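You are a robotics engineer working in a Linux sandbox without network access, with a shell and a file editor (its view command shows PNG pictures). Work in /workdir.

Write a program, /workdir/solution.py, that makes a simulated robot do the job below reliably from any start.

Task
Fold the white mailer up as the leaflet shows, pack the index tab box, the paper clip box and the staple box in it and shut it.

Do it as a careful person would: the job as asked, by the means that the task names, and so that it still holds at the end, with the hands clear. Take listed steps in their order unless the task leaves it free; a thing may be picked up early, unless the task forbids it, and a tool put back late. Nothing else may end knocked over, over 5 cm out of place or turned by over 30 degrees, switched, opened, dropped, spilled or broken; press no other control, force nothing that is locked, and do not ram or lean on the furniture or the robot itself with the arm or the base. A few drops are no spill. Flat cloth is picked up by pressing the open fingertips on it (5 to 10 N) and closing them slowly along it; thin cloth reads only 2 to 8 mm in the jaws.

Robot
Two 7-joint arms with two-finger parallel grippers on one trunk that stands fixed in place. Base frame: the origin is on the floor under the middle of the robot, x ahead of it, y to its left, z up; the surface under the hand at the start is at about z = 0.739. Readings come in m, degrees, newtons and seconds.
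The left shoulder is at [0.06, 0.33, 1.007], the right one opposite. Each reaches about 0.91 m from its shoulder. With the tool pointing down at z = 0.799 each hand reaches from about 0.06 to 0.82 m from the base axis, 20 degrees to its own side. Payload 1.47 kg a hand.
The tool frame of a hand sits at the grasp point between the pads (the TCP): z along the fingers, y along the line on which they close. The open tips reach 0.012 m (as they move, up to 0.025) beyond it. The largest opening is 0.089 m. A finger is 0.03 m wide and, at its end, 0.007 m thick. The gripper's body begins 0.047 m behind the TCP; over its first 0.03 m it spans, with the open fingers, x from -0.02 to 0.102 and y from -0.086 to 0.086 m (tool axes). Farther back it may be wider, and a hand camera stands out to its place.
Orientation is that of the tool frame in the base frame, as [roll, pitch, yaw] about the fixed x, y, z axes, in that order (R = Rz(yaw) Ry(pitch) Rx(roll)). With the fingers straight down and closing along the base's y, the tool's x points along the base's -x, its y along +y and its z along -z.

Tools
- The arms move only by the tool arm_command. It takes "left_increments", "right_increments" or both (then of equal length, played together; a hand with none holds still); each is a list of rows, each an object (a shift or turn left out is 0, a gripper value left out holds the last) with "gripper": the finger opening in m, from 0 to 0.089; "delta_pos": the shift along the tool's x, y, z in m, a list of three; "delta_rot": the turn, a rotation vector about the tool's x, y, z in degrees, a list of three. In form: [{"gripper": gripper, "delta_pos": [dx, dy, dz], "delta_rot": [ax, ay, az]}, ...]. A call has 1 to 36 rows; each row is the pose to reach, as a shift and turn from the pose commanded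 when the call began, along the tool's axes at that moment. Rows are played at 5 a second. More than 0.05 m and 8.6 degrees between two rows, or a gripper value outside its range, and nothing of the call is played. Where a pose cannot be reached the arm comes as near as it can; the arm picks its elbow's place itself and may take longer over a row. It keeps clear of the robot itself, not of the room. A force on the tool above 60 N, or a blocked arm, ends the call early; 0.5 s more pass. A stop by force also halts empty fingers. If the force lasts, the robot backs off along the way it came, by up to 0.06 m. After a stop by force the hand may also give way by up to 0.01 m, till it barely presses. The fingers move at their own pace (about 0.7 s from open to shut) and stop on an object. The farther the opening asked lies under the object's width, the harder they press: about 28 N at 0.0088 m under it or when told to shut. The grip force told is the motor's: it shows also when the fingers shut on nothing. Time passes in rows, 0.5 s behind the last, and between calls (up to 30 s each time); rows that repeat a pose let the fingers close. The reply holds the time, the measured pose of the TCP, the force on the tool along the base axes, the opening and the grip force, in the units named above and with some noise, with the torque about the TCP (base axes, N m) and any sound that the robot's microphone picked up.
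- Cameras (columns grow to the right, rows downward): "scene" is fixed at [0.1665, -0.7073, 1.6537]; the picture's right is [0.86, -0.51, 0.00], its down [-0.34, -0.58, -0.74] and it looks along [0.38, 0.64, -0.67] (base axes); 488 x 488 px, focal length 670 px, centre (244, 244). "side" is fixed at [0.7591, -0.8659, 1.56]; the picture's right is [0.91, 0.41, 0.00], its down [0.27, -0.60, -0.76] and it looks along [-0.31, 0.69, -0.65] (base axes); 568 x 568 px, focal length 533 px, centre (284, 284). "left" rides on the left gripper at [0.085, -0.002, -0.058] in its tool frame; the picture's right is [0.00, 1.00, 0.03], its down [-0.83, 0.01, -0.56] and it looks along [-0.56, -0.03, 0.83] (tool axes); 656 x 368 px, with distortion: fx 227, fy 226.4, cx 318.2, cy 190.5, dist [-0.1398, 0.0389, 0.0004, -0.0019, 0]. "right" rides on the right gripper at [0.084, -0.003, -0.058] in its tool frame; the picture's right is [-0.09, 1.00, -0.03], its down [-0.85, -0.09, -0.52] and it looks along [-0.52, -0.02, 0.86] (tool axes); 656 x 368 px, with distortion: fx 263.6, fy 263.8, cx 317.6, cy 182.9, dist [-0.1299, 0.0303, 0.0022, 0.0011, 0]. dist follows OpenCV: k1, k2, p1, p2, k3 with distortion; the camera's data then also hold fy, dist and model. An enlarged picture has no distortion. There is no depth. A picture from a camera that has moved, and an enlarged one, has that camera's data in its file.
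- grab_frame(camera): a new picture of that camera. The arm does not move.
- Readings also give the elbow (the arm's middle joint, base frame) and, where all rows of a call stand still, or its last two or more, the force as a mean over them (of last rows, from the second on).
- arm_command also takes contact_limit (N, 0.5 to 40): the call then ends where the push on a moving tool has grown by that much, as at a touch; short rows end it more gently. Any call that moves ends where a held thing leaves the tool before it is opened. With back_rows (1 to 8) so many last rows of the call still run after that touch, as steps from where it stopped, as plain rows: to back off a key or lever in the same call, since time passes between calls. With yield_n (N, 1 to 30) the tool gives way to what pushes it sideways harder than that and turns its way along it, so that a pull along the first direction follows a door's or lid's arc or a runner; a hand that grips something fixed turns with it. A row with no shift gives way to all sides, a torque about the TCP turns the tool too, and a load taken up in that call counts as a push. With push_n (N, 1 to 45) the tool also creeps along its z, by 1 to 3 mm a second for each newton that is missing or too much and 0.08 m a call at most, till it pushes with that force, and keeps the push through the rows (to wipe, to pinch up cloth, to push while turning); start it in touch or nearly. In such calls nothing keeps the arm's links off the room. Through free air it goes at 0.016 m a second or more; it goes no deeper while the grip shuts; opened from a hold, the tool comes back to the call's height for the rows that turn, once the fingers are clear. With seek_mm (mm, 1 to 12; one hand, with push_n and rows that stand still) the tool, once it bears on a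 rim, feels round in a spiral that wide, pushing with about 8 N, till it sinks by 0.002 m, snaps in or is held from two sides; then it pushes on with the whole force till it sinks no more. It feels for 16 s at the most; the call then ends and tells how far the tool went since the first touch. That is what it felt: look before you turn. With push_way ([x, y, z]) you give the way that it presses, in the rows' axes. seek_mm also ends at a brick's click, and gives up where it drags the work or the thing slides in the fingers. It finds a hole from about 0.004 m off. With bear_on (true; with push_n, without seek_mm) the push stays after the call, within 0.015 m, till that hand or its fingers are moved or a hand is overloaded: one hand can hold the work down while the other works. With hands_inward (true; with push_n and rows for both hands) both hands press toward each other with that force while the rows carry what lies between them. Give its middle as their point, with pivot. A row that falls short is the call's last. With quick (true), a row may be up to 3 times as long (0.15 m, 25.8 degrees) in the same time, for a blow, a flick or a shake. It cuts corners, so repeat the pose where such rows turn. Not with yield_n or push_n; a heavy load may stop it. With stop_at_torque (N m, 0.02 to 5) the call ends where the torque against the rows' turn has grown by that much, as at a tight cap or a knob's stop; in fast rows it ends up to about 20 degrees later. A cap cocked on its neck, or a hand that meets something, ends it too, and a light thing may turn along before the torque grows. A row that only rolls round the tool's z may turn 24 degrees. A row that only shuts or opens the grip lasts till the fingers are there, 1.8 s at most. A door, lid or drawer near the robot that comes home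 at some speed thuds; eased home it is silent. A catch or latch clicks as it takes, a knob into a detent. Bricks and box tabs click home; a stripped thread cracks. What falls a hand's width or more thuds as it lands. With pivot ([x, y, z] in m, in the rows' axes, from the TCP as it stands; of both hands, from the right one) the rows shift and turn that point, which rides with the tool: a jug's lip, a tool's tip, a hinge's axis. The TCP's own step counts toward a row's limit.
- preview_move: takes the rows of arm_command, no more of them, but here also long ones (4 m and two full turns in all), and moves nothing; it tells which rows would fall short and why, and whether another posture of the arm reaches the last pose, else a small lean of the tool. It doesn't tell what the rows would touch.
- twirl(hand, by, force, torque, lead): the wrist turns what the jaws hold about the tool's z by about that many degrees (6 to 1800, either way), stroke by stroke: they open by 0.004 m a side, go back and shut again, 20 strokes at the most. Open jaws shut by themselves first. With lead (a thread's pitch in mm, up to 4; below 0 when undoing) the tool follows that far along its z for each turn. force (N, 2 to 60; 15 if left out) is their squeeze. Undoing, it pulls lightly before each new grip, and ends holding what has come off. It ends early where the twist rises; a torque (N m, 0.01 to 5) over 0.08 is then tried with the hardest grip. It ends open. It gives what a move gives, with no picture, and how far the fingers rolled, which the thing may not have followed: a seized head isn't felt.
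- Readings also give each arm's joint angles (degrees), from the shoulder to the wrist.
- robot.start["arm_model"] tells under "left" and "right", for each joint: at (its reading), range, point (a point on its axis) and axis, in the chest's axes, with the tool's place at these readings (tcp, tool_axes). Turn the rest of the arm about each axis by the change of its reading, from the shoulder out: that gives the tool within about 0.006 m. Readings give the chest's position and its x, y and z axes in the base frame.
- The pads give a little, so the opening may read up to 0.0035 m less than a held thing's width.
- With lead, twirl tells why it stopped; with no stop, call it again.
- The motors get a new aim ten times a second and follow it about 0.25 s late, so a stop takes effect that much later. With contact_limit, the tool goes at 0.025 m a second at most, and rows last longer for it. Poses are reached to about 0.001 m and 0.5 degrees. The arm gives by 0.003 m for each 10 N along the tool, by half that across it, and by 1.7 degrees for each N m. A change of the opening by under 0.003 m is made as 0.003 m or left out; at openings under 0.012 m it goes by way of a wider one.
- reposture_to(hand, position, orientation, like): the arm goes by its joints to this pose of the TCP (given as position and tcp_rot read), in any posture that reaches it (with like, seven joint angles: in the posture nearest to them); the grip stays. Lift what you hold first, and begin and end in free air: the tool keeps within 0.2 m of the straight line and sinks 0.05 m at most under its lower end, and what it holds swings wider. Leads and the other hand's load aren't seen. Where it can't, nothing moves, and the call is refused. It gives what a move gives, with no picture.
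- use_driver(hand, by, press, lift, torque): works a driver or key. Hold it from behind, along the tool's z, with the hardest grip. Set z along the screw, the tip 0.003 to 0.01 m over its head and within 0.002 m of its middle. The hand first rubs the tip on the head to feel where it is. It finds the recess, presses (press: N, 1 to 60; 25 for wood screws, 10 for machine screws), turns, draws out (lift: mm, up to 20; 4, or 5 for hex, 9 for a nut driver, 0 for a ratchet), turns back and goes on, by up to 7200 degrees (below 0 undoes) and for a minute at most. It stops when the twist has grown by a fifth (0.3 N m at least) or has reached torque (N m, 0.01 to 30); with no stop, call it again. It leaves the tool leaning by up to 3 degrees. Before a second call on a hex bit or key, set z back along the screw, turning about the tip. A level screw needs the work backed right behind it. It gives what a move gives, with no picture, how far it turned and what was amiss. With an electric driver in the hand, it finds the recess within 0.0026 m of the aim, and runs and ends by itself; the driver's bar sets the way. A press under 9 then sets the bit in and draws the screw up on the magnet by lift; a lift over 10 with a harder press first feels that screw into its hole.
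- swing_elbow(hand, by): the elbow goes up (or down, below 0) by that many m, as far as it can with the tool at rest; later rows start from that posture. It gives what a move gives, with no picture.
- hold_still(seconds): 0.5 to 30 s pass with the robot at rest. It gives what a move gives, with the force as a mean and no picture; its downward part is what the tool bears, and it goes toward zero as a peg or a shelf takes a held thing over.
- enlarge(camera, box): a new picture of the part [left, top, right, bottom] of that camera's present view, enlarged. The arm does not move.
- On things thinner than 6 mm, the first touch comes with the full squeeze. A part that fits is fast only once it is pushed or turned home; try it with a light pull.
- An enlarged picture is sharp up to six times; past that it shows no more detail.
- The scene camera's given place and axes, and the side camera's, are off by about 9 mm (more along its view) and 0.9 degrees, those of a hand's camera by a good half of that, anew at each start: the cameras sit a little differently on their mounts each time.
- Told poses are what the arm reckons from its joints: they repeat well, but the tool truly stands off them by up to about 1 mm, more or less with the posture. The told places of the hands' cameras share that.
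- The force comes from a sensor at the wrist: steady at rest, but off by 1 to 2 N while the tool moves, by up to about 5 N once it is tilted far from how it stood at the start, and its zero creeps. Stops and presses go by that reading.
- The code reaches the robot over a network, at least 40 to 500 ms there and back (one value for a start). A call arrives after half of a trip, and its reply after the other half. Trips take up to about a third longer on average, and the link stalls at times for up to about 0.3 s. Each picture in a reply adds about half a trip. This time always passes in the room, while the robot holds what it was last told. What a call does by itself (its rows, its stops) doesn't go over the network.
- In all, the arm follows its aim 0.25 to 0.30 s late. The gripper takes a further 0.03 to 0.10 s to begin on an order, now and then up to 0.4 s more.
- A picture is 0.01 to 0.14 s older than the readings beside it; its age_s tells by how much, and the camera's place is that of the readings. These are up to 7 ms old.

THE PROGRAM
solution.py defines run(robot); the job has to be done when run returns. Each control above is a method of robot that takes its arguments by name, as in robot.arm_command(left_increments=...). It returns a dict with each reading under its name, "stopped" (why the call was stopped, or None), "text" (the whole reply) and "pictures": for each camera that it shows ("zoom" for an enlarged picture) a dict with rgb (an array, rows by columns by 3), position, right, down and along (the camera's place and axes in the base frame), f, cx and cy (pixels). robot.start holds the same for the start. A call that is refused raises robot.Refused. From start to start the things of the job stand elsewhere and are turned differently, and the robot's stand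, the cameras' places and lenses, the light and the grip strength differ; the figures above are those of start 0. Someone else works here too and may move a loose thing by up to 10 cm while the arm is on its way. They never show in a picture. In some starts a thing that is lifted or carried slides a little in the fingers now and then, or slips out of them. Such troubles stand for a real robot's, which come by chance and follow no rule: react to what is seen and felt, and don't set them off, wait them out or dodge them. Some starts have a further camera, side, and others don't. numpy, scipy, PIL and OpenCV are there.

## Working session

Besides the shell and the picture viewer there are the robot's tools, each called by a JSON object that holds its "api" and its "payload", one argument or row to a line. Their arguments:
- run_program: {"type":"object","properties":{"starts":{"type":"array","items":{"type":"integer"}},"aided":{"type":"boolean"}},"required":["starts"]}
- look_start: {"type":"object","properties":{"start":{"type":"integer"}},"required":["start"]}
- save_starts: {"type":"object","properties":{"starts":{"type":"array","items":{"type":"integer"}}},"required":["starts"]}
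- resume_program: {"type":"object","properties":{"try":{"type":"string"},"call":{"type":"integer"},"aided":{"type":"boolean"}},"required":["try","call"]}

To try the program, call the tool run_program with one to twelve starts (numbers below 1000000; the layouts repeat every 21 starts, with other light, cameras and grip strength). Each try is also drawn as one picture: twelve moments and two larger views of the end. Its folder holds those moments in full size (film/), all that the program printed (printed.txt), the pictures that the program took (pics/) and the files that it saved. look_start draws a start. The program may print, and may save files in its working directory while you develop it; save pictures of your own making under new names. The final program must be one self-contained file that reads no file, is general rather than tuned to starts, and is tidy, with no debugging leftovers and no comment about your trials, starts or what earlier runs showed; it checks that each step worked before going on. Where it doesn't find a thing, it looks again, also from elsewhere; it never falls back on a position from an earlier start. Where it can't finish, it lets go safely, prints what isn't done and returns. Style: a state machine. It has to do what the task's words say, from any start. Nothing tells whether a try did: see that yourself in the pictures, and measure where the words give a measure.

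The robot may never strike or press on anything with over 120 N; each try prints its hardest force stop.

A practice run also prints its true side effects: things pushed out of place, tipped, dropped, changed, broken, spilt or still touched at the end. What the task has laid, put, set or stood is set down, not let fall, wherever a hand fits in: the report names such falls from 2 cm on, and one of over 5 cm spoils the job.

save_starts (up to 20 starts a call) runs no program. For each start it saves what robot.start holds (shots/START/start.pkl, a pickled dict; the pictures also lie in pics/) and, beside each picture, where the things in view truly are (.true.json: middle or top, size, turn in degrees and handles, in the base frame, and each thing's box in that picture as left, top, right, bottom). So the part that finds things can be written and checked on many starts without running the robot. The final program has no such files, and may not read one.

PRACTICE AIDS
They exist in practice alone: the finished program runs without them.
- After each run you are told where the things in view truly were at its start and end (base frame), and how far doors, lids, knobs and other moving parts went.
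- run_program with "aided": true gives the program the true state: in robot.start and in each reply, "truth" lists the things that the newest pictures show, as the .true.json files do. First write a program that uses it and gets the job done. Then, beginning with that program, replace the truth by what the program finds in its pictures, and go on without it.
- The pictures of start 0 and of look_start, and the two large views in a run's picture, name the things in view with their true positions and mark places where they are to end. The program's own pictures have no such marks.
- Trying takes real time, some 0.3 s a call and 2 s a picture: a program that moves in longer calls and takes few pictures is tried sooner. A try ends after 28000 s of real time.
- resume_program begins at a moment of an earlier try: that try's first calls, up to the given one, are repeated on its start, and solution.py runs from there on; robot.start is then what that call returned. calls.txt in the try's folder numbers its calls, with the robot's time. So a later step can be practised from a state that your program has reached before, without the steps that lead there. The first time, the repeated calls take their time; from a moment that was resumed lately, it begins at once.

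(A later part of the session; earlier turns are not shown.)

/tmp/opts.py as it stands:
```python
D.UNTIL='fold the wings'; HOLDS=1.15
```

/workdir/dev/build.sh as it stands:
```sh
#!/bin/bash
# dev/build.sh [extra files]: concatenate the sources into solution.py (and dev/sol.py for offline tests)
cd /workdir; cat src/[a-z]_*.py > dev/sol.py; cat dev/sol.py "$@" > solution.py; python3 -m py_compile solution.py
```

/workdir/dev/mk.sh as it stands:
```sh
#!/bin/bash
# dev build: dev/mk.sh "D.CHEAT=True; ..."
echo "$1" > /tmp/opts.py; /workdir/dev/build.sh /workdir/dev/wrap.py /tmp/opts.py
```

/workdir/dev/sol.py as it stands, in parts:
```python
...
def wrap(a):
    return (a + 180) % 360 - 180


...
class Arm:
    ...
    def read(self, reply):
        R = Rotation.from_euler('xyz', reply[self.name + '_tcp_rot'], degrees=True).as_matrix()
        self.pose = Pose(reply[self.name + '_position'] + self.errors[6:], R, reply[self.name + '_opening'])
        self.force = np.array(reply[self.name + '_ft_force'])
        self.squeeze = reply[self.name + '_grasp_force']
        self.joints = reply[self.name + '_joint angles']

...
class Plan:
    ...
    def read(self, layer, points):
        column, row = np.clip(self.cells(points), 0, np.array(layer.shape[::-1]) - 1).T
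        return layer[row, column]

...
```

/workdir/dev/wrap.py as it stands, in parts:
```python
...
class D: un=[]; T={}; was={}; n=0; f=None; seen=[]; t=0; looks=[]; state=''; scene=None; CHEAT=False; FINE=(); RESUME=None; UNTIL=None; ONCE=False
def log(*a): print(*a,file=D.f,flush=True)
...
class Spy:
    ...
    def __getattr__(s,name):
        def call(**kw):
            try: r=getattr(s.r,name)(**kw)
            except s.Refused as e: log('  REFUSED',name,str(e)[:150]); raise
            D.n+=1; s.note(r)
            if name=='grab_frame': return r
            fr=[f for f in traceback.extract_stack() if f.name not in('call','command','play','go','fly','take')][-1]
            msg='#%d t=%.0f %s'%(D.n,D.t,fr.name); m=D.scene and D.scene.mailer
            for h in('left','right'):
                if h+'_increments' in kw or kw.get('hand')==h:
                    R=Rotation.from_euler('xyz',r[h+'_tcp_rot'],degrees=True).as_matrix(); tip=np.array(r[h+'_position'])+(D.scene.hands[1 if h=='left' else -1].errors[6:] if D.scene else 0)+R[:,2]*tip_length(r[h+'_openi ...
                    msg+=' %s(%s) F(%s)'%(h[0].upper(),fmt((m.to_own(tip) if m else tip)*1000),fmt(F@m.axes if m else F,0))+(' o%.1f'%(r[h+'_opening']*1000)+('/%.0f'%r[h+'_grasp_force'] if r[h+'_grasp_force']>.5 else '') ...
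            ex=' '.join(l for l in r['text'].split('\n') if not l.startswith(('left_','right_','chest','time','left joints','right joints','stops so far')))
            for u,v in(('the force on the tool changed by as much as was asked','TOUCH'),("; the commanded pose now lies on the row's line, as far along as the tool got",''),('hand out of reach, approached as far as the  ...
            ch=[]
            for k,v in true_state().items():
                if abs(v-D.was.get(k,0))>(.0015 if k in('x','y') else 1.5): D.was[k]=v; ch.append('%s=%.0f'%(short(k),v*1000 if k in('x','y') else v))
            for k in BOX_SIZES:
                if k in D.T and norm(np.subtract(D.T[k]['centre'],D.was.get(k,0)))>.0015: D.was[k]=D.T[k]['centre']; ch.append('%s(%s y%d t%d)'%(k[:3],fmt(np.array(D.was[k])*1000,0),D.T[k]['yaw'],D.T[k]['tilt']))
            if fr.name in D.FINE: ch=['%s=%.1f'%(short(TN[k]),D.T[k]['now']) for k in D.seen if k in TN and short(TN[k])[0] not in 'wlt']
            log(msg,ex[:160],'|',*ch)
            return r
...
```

View /tmp/sheet.png

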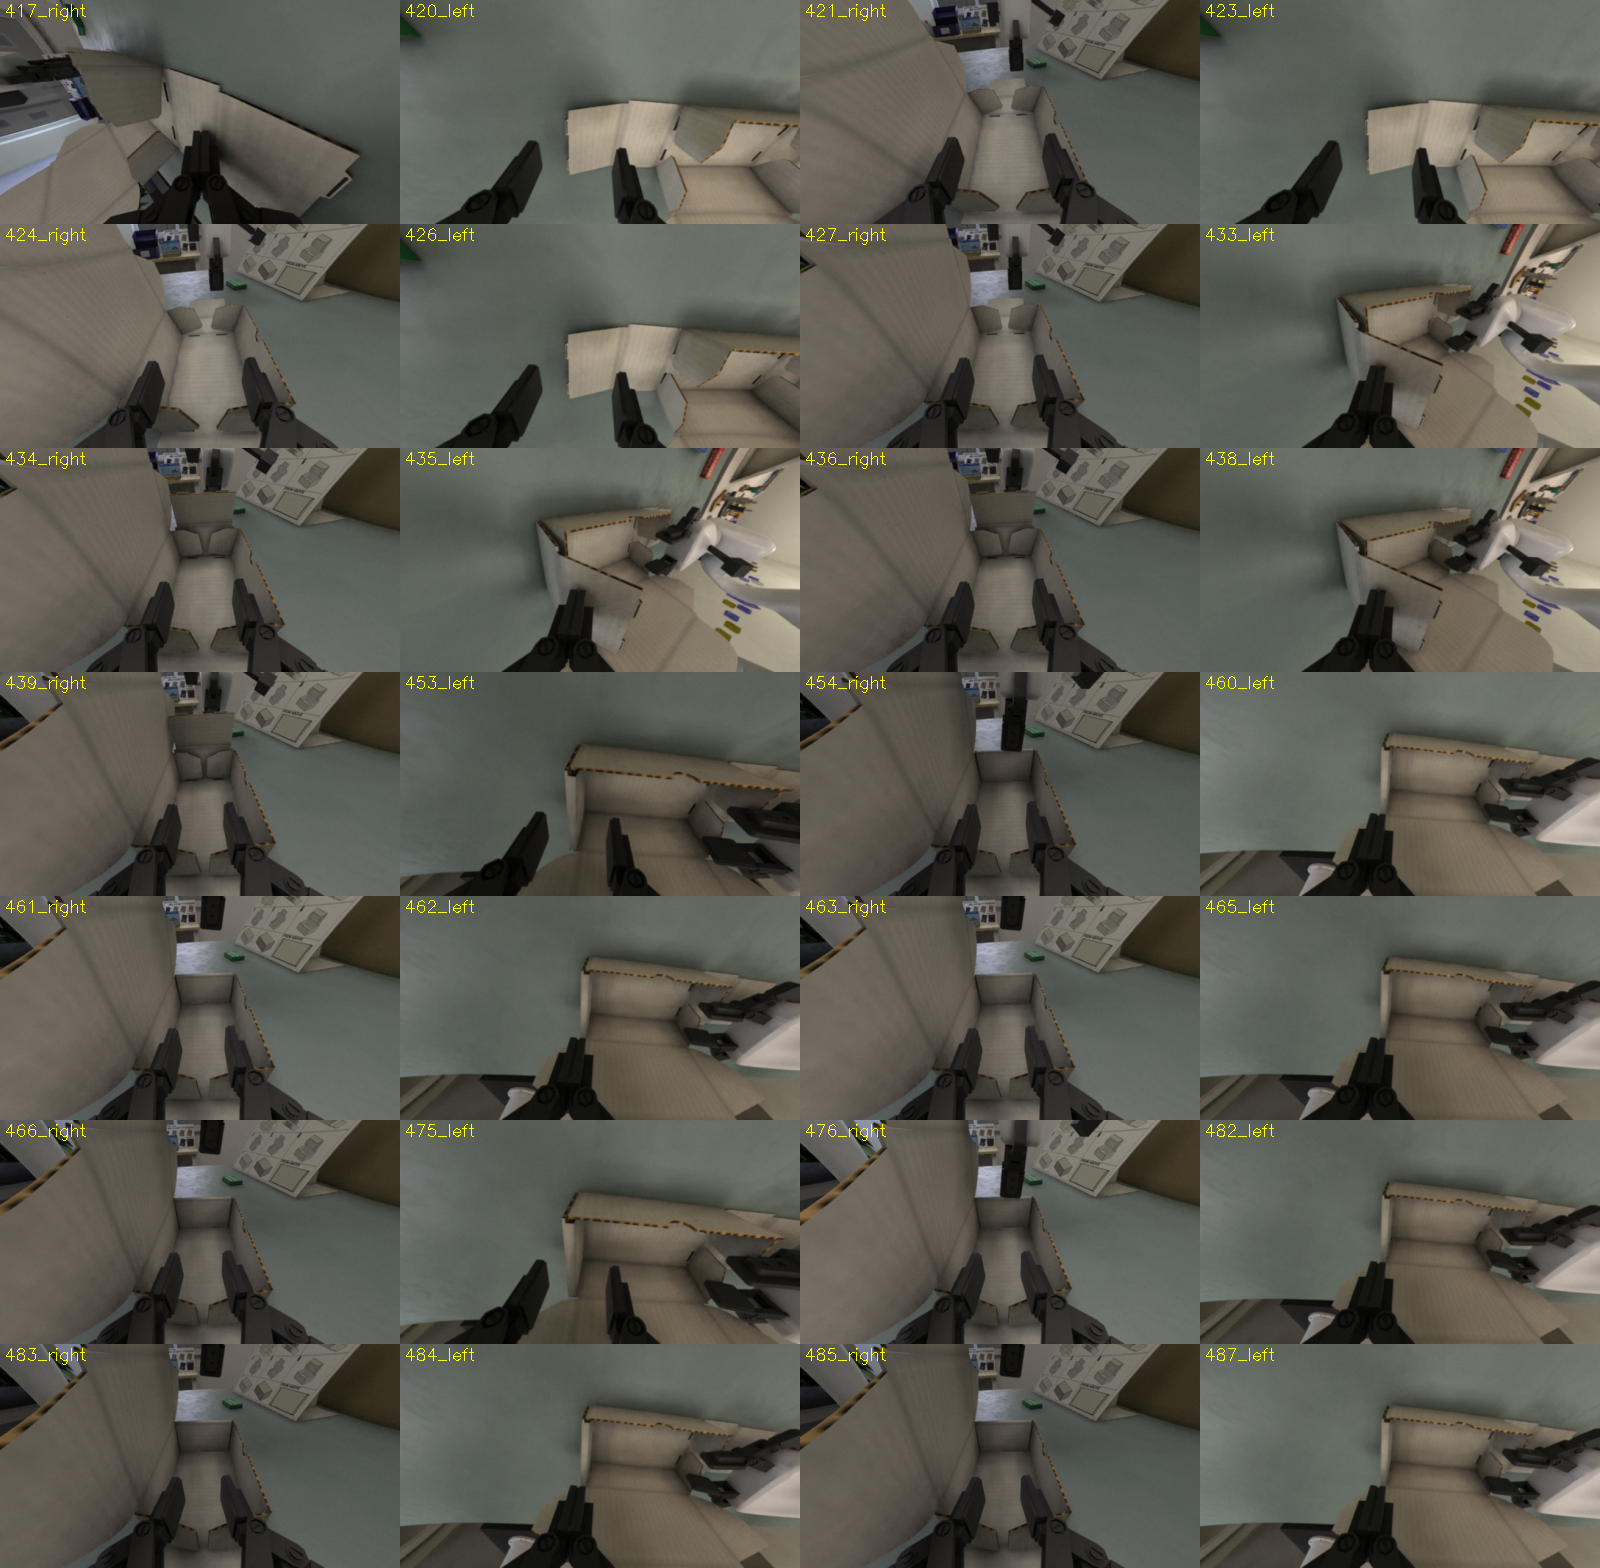

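```bash
cd /workdir && cat src/c_model.py src/d_vision.py
```

```text
# ---------------------------------------------------------------- the things

ROUGH_DESK_HEIGHT = 0.74                # where the search begins; the true height is seen and then felt
BOARD = 0.003
SPACING = 0.004                         # between the points that stand for an edge
BOX_SIZES = {'index tab box': (0.090, 0.050, 0.016), 'paper clip box': (0.070, 0.046, 0.017),
             'staple box': (0.066, 0.038, 0.016)}
BOX_HUES = {'index tab box': (-0.3, 0.95), 'paper clip box': (-0.75, -0.65), 'staple box': (0.7, 0)}


def along_edges(corners):
    """Points along a line through the corners, and the line's direction at each."""
    points, ways = [], []
    for a, b in zip(corners, corners[1:]):
        count = max(1, int(norm(b - a) / SPACING))
        points += [a + (b - a) * (i + 0.5) / count for i in range(count)]
        ways += [unit(b - a)] * count
    return np.array(points), np.array(ways)


class Panel:
    """A panel of the flat blank. Its corners, in mm, begin with the two ends of its hinge."""

    def __init__(self, parent, corners):
        corners = np.c_[corners, np.zeros(len(corners))] / 1000
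        if np.cross(corners[1] - corners[0], corners[2] - corners[1])[2] < 0:
            corners = np.roll(corners[::-1], 2, axis=0)
        self.parent, self.corners = parent, corners
        self.hull = ConvexHull(corners[:, :2]).equations
        self.crease = along_edges(corners[:2])
        self.cut = along_edges(np.roll(corners, -1, axis=0))

    def covers(self, points, margin=0):
        return (points[:, :2] @ self.hull[:, :2].T + self.hull[:, 2]).max(axis=1) < margin


def lay_out_blank():
    def across(parent, *half):
        other = [(-x, y) for x, y in half]
        return Panel(parent, other[:1] + list(half) + other[:0:-1])

    panels = {'base': across(None, (93, 54), (93, -54)),
              'front': across('base', (90.5, -54), (90.5, -119), (10, -119), (8.7, -113.3), (3, -109)),
              'back': across('base', (90.5, 54), (90.5, 119.5)),
              'lid': across('back', (82.5, 119.5), (82.5, 223.3)),
              'tuck': across('lid', (77, 223.3), (77, 266), (73.5, 275), (68.5, 279.7), (60, 283))}
    for side in SIDES:
        ear = np.array([(90.5, 118), (90.5, 56.5), (141, 56.5), (141, 101), (116, 116)])
        for name, parent, corners in (
                ('front ear', 'front', ear * (1, -1)),
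                ('back ear', 'back', ear),
                ('outer', 'base', [(93, 55), (93, -55), (158.5, -55), (158.5, 55)]),
                ('rim', ('outer', side), [(158.5, 52), (158.5, -52), (165, -52), (165, 52)]),
                ('inner', ('rim', side), [(165, 51.5), (165, -51.5), (229.4, -49), (229.4, 49)]),
                ('wing', 'lid', [(82.5, 217), (82.5, 121), (103, 127.5), (119, 138.7), (130.7, 152.7),
                                 (138.3, 165.5), (138.3, 197)])):
            panels[name, side] = Panel(parent, np.array(corners) * (side, 1))
    for name, panel in panels.items():
        for child in panels.values():
            if child.parent == name:
                free = ~child.covers(panel.cut[0], 0.0005)
                panel.cut = panel.cut[0][free], panel.cut[1][free]
    return panels


PANELS = lay_out_blank()


class Thing:
    """Something that stands on a level surface. Its state holds all that pictures can tell."""

    def __init__(self, x, y, z, yaw):
        self.state = dict(x=x, y=y, z=z, yaw=yaw)

    def __getitem__(self, key):
        return self.state[key]

    def altered(self, changes):
        other = copy(self)
        other.state = {**self.state, **changes}
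        return other

    @property
    def origin(self):
        return np.array([self['x'], self['y'], self['z']])

    @property
    def axes(self):
        return rot(UP, self['yaw'])

    def to_base(self, points):
        return self.origin + np.asarray(points) @ self.axes.T

    def to_own(self, points):
        return (points - self.origin) @ self.axes

    def pose(self, point, R, g=0, spot=(0, 0, 0), side=1):
        """The pose that puts a spot, measured from between the fingertips, at one's own point.

        For side -1 it is the mirror image of that pose."""
        tcp = point - R @ (UP * tip_length(g) + spot)
        return Pose(self.to_base(tcp * (side, 1, 1)), self.axes @ mirror(side, R), g)

    def outline(self):
        return self.edges()[0][:, :2]


class Mailer(Thing):
    """Its state also holds each panel's fold angle. The base's is how far the lid's weight tips it."""

    def __init__(self, x, y, z, yaw):
        super().__init__(x, y, z, yaw)
        self.state.update(dict.fromkeys(PANELS, 0))
        self.locked = set()

    def lock(self, angles):
        """Note the angles of panels that can move no more."""
        self.state.update(angles)
        self.locked.update(angles)

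    def frames(self):
        """For each panel, the turn and shift from the flat blank to the base frame."""
        frames = {None: (self.axes, self.origin + UP * BOARD / 2)}
        for name, panel in PANELS.items():
            R, t = frames[panel.parent]
            turn = rot(panel.crease[1][0], self[name])
            frames[name] = R @ turn, t + R @ (panel.corners[0] - turn @ panel.corners[0])
        return frames

    def edges(self):
        """Points in the middle of the board along all cuts and creases, with direction and normal."""
        frames, parts = self.frames(), []
        for name, panel in PANELS.items():
            R, t = frames[name]
            halfway = unit(R[:, 2] + frames[panel.parent][0][:, 2] * 1.001)
            for (points, ways), normal in (panel.cut, R[:, 2]), (panel.crease, halfway):
                parts.append((points @ R.T + t, ways @ R.T, np.tile(normal, (len(points), 1))))
        return [np.concatenate(column) for column in zip(*parts)]

    def hides(self, points, eye):
        hidden = np.zeros(len(points), bool)
        frames = self.frames()
        for name, panel in PANELS.items():
            R, t = frames[name]
            a, b = (points - t) @ R, (eye - t) @ R
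            hidden |= (a[:, 2] * b[2] < 0) & panel.covers(a + (b - a) * a[:, 2:] / (a[:, 2:] - b[2] + 1e-12))
        return hidden

    def sight(self, eye, only=PANELS):
        """Which edge points show, their direction, and the near and far side of the cut face."""
        points, ways, normals = self.edges()
        counts = [len(line[0]) for panel in PANELS.values() for line in (panel.cut, panel.crease)]
        is_cut = np.repeat([True, False] * len(PANELS), counts)
        wanted = np.repeat([name in only and shows for name in PANELS for shows in (True, self[name] > 40)], counts)
        face = normals * np.sign(np.sum((eye - points) * normals, axis=1))[:, None] * BOARD / 2
        open_cut = is_cut & (np.sum((eye - points) * np.cross(ways, normals), axis=1) > 0)
        near, far = points + face, points + face * np.where(open_cut, -1, 1)[:, None]
        wanted[wanted] = ~self.hides(near[wanted], eye)
        return wanted, ways, near, far


class SmallBox(Thing):
    """Its x axis runs along its length."""

    def __init__(self, name, x, y, z, yaw):
        super().__init__(x, y, z, yaw)
        self.name = name
        self.state.update(scale=1, height=BOX_SIZES[name][2])

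    @property
    def size(self):
        return np.r_[np.array(BOX_SIZES[self.name][:2]) * self['scale'], self['height']]

    def edges(self):
        """Points along the twelve edges, with direction and the normals of the two faces."""
        parts = []
        for (way, u, v, count), i, j in product(((X, Y, UP, 14), (Y, X, UP, 9), (UP, X, Y, 3)), SIDES, SIDES):
            points = np.outer((np.arange(count) + 0.5) / count - 0.5, way) + (i * u + j * v + UP) / 2
            parts.append([self.to_base(points * self.size)]
                         + [np.tile(self.axes @ w, (count, 1)) for w in (way, i * u, j * v)])
        return [np.concatenate(column) for column in zip(*parts)]

    def sight(self, eye):
        """Which edge points make up the outline, their direction, and points just outside them."""
        points, ways, *normals = self.edges()
        first, second = (np.sum((eye - points) * normal, axis=1) > 0 for normal in normals)
        return first ^ second, ways, points, points + sum(normals) * 1e-4


# ---------------------------------------------------------------- seeing

class View:
    """A picture from a hand's camera, with the poses of both hands at that moment."""

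    def __init__(self, picture, errors, hands):
        self.picture, self.errors, self.hands = picture, errors, hands
        rgb = picture['rgb'].astype(np.float32) + 6
        red, green, blue = cv2.split(np.log(cv2.GaussianBlur(rgb, (0, 0), 1.2)))
        self.colour = np.dstack([red - green, blue - green, green])
        self.desk, self.tints = None, {}
        level = cv2.GaussianBlur(rgb.mean(axis=2), (0, 0), 12) + 15
        self.tone = np.dstack([cv2.GaussianBlur(rgb[..., ::2], (0, 0), 0.6) / level[..., None],
                               1.5 * (red - green)])

    def camera(self):
        R = np.column_stack([self.picture[axis] for axis in ('right', 'down', 'along')])
        return self.picture['position'] + R @ self.errors[:3] + self.errors[6:], R @ from_rotvec(self.errors[3:6])

    def project(self, points):
        eye, R = self.camera()
        local = (points - eye) @ R
        x, y = np.moveaxis(local[..., :2] / np.maximum(local[..., 2:], 1e-3), -1, 0)
        k1, k2, p1, p2, k3 = self.picture.get('dist', np.zeros(5))
        r2 = np.minimum(x * x + y * y, 6)
        k = 1 + r2 * (k1 + r2 * (k2 + r2 * k3))
        x, y = x * k + 2 * p1 * x * y + p2 * (r2 + 2 * x * x), y * k + 2 * p2 * x * y + p1 * (r2 + 2 * y * y)
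        return np.stack([self.picture['cx'] + self.picture['f'] * x,
                         self.picture['cy'] + self.picture.get('fy', self.picture['f']) * y], axis=-1) - 0.5

    def shows(self, points):
        """Which points lie in the picture and behind no hand."""
        pixels, eye = self.project(points), self.camera()[0]
        shown = ((pixels > 3) & (pixels < np.array(self.tone.shape[1::-1]) - 4)).all(axis=-1)
        for p, R, g in self.hands:
            start, ray = (eye - p) @ R, (points[shown] - eye) @ R + 1e-12
            clear = np.ones(len(ray), bool)
            for low, high in hand_blocks(g):
                a, b = (low - start) / ray, (high - start) / ray
                clear &= np.maximum(np.minimum(a, b).max(axis=1), 0) > np.minimum(np.maximum(a, b).min(axis=1), 1)
            shown[shown] = clear
        return shown

    @staticmethod
    def sample(image, pixels):
        return cv2.remap(image, pixels.astype(np.float32), None, cv2.INTER_LINEAR, borderMode=cv2.BORDER_REPLICATE)

    def slope(self, pixels, across):
        return self.sample(self.tone, pixels + 0.9 * across) - self.sample(self.tone, pixels - 0.9 * across)

    def against_desk(self, mailer):
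        """The picture's colour less that of the desk round the mailer."""
        if self.desk is None:
            x, y = np.mgrid[0.3:0.85:0.015, -0.36:0.45:0.015].reshape(2, -1)
            points = np.c_[x, y, np.full_like(x, mailer['z'])]
            points = points[self.shows(points) & ~mailer.hides(points, self.camera()[0])]
            colours = self.sample(self.colour, self.project(points)[None]) if len(points) > 30 else self.colour
            self.desk = np.median(colours, axis=(0, 1))
        return self.colour - self.desk

    def tint(self, name, mailer):
        """How much each pixel has of a small box's colour."""
        if name not in self.tints:
            self.tints[name] = self.against_desk(mailer)[..., :2] @ np.float32(BOX_HUES[name])
        return self.tints[name]


class Tracing:
    """A thing's visible edges, laid over a view."""

    def __init__(self, thing, view, behind=None, **options):
        eye = view.camera()[0]
        seen, ways, near, far = thing.sight(eye, **options)
        seen[seen] = view.shows(near[seen])
        if behind:
            seen[seen] = ~behind.hides(near[seen], eye)
        apart = norm(view.project(near[seen] + ways[seen] * SPACING) - view.project(near[seen]))
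        seen[seen] = np.diff(np.cumsum(apart) // 4, prepend=0) > 0
        self.view, self.seen, self.count = view, seen, seen.sum()
        self.points = near[seen]
        self.pixels = view.project(self.points)
        self.across = unit((view.project(self.points + ways[seen] * 1e-4) - self.pixels)[:, ::-1] * (1, -1))
        width = np.sum((view.project(far[seen]) - self.pixels) * self.across, axis=1)
        self.across[width < 0] *= -1
        self.width = abs(width)[:, None]

    def strength(self, pixels):
        """How strongly each edge point shows at its row of pixels. A cut face is a dark band."""
        across = self.across[:, None]
        near = self.view.slope(pixels, across)
        far = self.view.slope(pixels + across * self.width[..., None], across)
        band = np.maximum(-near[..., 1], 0) + np.maximum(far[..., 1], 0)
        return np.where(self.width > 1, band, norm(near))

    def profile(self, reach):
        offsets = np.arange(-reach, reach + 0.01, 0.25)
        return offsets, self.strength(self.pixels[:, None] + offsets[:, None] * self.across[:, None])


class Silhouette(Tracing):
    """A small box's outline: its colour has to end there."""

    def __init__(self, box, view, behind):
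        super().__init__(box, view, behind)
        self.tint = view.tint(box.name, behind)

    def strength(self, pixels):
        across = self.across[:, None]
        inside, outside, *beyond = (self.view.sample(self.tint, pixels + by * across) for by in (-1.2, 1.2, 4, 7, 11))
        edge = 0.4 * norm(self.view.slope(pixels, across)) + np.maximum(inside - outside, 0)
        return edge * np.clip(1.5 - np.max(beyond, axis=0) / 0.14, 0, 1)


def trace(thing, views, **options):
    kind = Silhouette if isinstance(thing, SmallBox) else Tracing
    return [tracing for tracing in (kind(thing, view, **options) for view in views) if tracing.count]


def belief(strength):
    return strength ** 2 / (strength ** 2 + 0.09 ** 2)


def support(thing, views, reach=1, **options):
    """For each visible edge point, from 0 to 1, how clearly the pictures show it there."""
    return np.concatenate([[]] + [belief(tracing.profile(reach)[1].max(axis=1))
                                  for tracing in trace(thing, views, **options)])


def agreement(thing, views, **options):
    """The share of the visible edges that the pictures confirm; low if few are visible."""
    beliefs = support(thing, views, **options)
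    return beliefs.sum() / max(len(beliefs), 20)


def fit(thing, views, doubts, reaches=(6, 3, 1.5), errors=(), **options):
    """Draw a thing's edges onto those in the pictures. doubts: how far off each figure may be."""
    unknowns = [(thing.state, key, doubt) for key, doubt in doubts.items()]
    unknowns += [(each, i, doubt) for each in errors for i, doubt in enumerate([0.005] * 3 + [0.6] * 3 + [0.0012] * 2)]
    moved = np.zeros(len(unknowns))
    for reach in reaches:
        tracings = trace(thing, views, **options)
        if not tracings:
            return

        def positions():
            points = thing.edges()[0]
            return np.concatenate([np.sum(t.view.project(points[t.seen]) * t.across, axis=1) for t in tracings])

        misses, weights = [], []
        for tracing in tracings:
            offsets, strength = tracing.profile(reach)
            best = np.argmax(strength * (1 - 0.3 * (offsets / max(reach, 4)) ** 2), axis=1)
            misses += list(offsets[best])
            weights += list(belief(strength.max(axis=1)) * (abs(offsets[best]) < reach))
        here, columns = positions(), []
        for holder, key, doubt in unknowns:
            holder[key] += doubt / 1000
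            columns.append((positions() - here) * 1000)
            holder[key] -= doubt / 1000
        J, step = np.transpose(columns), np.zeros(len(unknowns))
        for scale in np.linspace(reach, max(reach / 4, 0.5), 8):
            weighted = J.T * (np.array(weights) / (1 + ((misses - J @ step) / scale) ** 2) / (4 * scale) ** 2)
            step = np.linalg.solve(weighted @ J + np.eye(len(step)), weighted @ misses - moved)
        moved += step
        for (holder, key, doubt), by in zip(unknowns, step):
            holder[key] += doubt * by


def search(thing, views, shift, turn, step, **options):
    """The thing, moved to the likeliest of the places on a grid about it."""
    shifts = np.array([(x, y, 0) for x, y in product(np.arange(-shift, shift + 1e-6, step), repeat=2)])
    radius = np.median(norm(thing.outline() - thing.origin[:2]))
    turns = np.linspace(-turn, turn, 2 * int(np.radians(turn) * radius / step) + 3)
    scores = np.zeros((len(turns), len(shifts)))
    for tracing in trace(thing, views, **options):
        for score, angle in zip(scores, turns):
            points = thing.origin + (tracing.points - thing.origin) @ rot(UP, angle).T
            score += belief(tracing.strength(tracing.view.project(points[:, None] + shifts))).sum(axis=0)
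    i, j = np.unravel_index(scores.argmax(), scores.shape)
    return thing.altered(dict(x=thing['x'] + shifts[j, 0], y=thing['y'] + shifts[j, 1], yaw=thing['yaw'] + turns[i]))


class Plan:
    """A level grid over the desk on which pictures are laid out."""

    def __init__(self, z, step):
        self.step = step
        x, y = np.meshgrid(np.arange(0.1, 1.1, step), np.arange(-0.8, 0.8, step))
        self.points = np.dstack([x, y, np.full_like(x, z)])

    def place(self, cell):
        return self.points[0, 0] + np.r_[cell, 0] * self.step

    def cells(self, points):
        return np.round((points[..., :2] - self.points[0, 0, :2]) / self.step).astype(int)

    def read(self, layer, points):
        column, row = np.clip(self.cells(points), 0, np.array(layer.shape[::-1]) - 1).T
        return layer[row, column]

    def distance_to(self, outlines):
        """For each cell, how far it is from the nearest hull of these sets of points."""
        free = np.ones(self.points.shape[:2], np.uint8)
        for outline in outlines:
            cv2.fillConvexPoly(free, cv2.convexHull(self.cells(outline)), 0)
        return cv2.distanceTransform(free, cv2.DIST_L2, 5) * self.step

    def lay_out(self, view, image):
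        return view.sample(image, view.project(self.points)), view.shows(self.points)


def find_blank(views, z):
    """The flat blank, at the place and turn where its outline best parts bright from dark."""
    plan, slopes = Plan(z, 0.006), 0
    for view in views:
        red, shown = plan.lay_out(view, np.log(cv2.blur(view.picture['rgb'][..., 0] + np.float32(20), (3, 3))))
        slope = np.gradient(cv2.GaussianBlur(red, (0, 0), 1.2))[::-1]
        slopes = slopes + shown * np.array(slope) / (np.hypot(*slope) + 0.04)
    points, ways = (np.concatenate([panel.cut[i] for panel in PANELS.values()]) for i in (0, 1))
    found = []
    for yaw in range(0, 360, 3):
        column, row = np.round(points @ rot(UP, yaw).T / plan.step).astype(int).T[:2] + 50
        score = 0
        for slope, inwards in zip(slopes, rot(UP, yaw + 90) @ ways.T):
            kernel = np.zeros((101, 101), np.float32)
            np.add.at(kernel, (row, column), inwards)
            score = score + cv2.filter2D(slope, -1, kernel, borderType=cv2.BORDER_CONSTANT)
        _, best, _, cell = cv2.minMaxLoc(score)
        found.append((best, *plan.place(cell), yaw))
    return Mailer(*max(found)[1:])


def branch(name):
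    """A panel and all that hang on it."""
    return [name] + [leaf for other, panel in PANELS.items() if panel.parent == name for leaf in branch(other)]


def scan_fold(mailer, views, name, span):
    """A panel's fold angle, from the edges of its branch."""
    def score(guess, reach):
        surprise = min(abs(guess[name] - mailer[name]), 70) / 10
        return np.sum(support(guess, views, reach, only=branch(name)) - 0.55) - surprise

    least = -60 if 'ear' in name[0] else -30
    guesses = [mailer.altered({name: angle}) for angle in mailer[name] + np.arange(-span, span + 1, 2)
               if least < angle < 130]
    scores = np.array([score(guess, 2) for guess in guesses])
    peaks = [guesses[i] for i in np.argsort(-scores) if scores[i] == scores[max(i - 4, 0):i + 5].max()][:3]
    for guess in peaks:
        fit(guess, views, {part: 4 for part in branch(name) if part not in mailer.locked}, (6, 2), only=branch(name))
    return max(peaks, key=lambda guess: score(guess, 1))[name]


def scan_lid(mailer, views, span):
    """The mailer with its closing lid as it is seen: as expected, shut, or ajar with the flap tucked in or loose."""
    def above_tray(guess):
        return sum(np.sum(belief(t.profile(1.5)[1].max(axis=1))[t.points[:, 2] > mailer['z'] + 0.073] - 0.63)
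                   for t in trace(guess, views, only=branch('lid')))

    tucked = [(lid, np.interp(lid, (64, 81, 91), (106, 97, 88))) for lid in range(90, 56, -2)]
    loose = product(range(10, 76, 2), (0, *range(34, 78, 6)))
    guesses = []
    for kind in [(mailer['lid'], mailer['tuck'])], [(91, 88)], tucked, loose:
        near = [mailer.altered(dict(lid=lid, tuck=tuck)) for lid, tuck in kind if abs(lid - mailer['lid']) < span]
        if near:
            guesses.append(max(near, key=above_tray))
            fit(guesses[-1], views, dict(x=0.002, y=0.002, yaw=1, lid=3, tuck=3))
    return max(guesses, key=lambda guess: np.sum(support(guess, views) - 0.6))


def find_mailer(known, views, unsure):
    """The mailer as these views show it, sought ever farther from its last place."""
    folded = [name for name, panel in PANELS.items() if name not in known.locked
              and (name in unsure or abs(known[name]) > 3 or known.state.get(panel.parent, 0) > 3)]
    closing, guesses = branch('lid') if known['tuck'] > 30 else [], []
    steady = [name for name in PANELS if name not in closing]
    for grid in (0, 0, 1), (0.021, 8, 0.003), (0.11, 24, 0.005):
        found = search(known, views, *grid, only=steady) if folded or grid[0] < 0.1 else find_blank(views, known['z'])
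        fit(found, views, dict(x=0.003, y=0.003, yaw=2), (6, 6, 3), only=steady)
        for name in folded:
            if name in unsure or agreement(found, views, only=branch(name)) < 0.7:
                if name in steady:
                    found.state[name] = scan_fold(found, views, name, 150 if name in unsure else 20)
                elif name == 'lid':
                    found = scan_lid(found, views, 100 if name in unsure else 9)
        fit(found, views, {'x': 0.003, 'y': 0.003, 'yaw': 2, **dict.fromkeys(folded, 3)})
        guesses.append((agreement(found, views), -grid[0], found))
        if guesses[-1][0] > 0.7:
            break
    return max(guesses)[2]


def sureness(box, views, mailer):
    """From 0 to 1: the pictures show the box's outline, and its colour within."""
    tracings = [tracing for tracing in trace(box, views, behind=mailer) if tracing.count > 15]
    colours = [np.percentile(t.view.sample(t.tint, (t.pixels - 3 * t.across)[None]), 75) for t in tracings]
    right_size = abs(box['scale'] - 1) < 0.15
    return agreement(box, views, behind=mailer) * min(1, max(colours, default=0) / 0.15) * right_size


def find_box(known, views, mailer):
    """The likeliest place of a small box."""
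    plan, spots = Plan(known['z'] + 0.012, 0.005), []
    for view in views:
        laid = np.multiply(*plan.lay_out(view, np.clip(view.tint(known.name, mailer), 0, 0.3)))
        blobs = cv2.GaussianBlur(laid, (0, 0), 2.5) - 1.3 * cv2.GaussianBlur(laid, (0, 0), 9)
        for _ in range(2):
            _, peak, _, cell = cv2.minMaxLoc(blobs)
            cv2.circle(blobs, cell, 12, 0, -1)
            spots.append((peak, plan.place(cell), view))
    guesses = [known.altered({})]
    for peak, (x, y, _), view in sorted(spots, key=lambda spot: -spot[0])[:4]:
        tried = [search(known.altered(dict(x=x, y=y, yaw=yaw, scale=scale)), [view], 0.021, 12, 0.003, behind=mailer)
                 for yaw, scale in product(range(0, 180, 30), (0.95, 1.04))]
        guesses += sorted(tried, key=lambda box: agreement(box, [view], behind=mailer))[-2:]
    for box in guesses:
        fit(box, views, dict(x=0.005, y=0.005, yaw=6, scale=0.05), behind=mailer)
    return max(guesses, key=lambda box: sureness(box, views, mailer))


def desk_margin(plan, views, mailer, boxes):
    """For each cell, how far it is from the desk's rim and from all that is no part of the job."""
    votes = 0
    for view in views:
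        colour, shown = plan.lay_out(view, view.against_desk(mailer))
        even = cv2.morphologyEx(colour[..., 2], cv2.MORPH_GRADIENT, np.ones((3, 3))) < 0.3
        bare = even & (norm(colour[..., :2] * (1.5, 1)) < 0.17) & (abs(colour[..., 2] - 0.15) < 0.8)
        votes = votes + shown * np.where(bare, 1, -1)
    desk = (votes > 0) | (plan.distance_to(thing.outline() for thing in [mailer, *boxes]) < 0.015)
    labels = cv2.connectedComponents(cv2.morphologyEx(desk.astype(np.uint8), cv2.MORPH_OPEN, np.ones((5, 5))))[1]
    desk = binary_fill_holes(labels == plan.read(labels, mailer.origin))
    return cv2.distanceTransform(desk.astype(np.uint8), cv2.DIST_L2, 5) * plan.step
```

```bash
cd /workdir && python3 - <<'E'
s=open('dev/wrap.py').read()
s=s.replace("            if name=='grab_frame': return r\n","            if name=='grab_frame':\n                if 'heard' in r['text']: log('#%d GRAB'%D.n,r['text'].partition('heard')[2].partition('\\n')[0])\n                return r\n")
open('dev/wrap.py','w').write(s)
E
dev/mk.sh "D.UNTIL='place the tray'"; grep -h "heard" runs/1[0-3]*/log.txt | sed -E 's/.* t=[0-9]+ ([a-z_]+) .*heard(.*)\|.*/\1 \2/' | sed -E 's/[0-9.]+ s//g' | cut -c1-70 | sort | uniq -c | sort -rn | head -30
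```

```text
     68 lock_side : click, click 
     39 pinch_side : click, click 
      2 sweep : crack stopped in row 3 (left hand): the held thing left the to
      2 sweep : crack 
      2 _exp : crack 
      1 pick_up : crack stopped in row 3 (left hand): the held thing left the 
```

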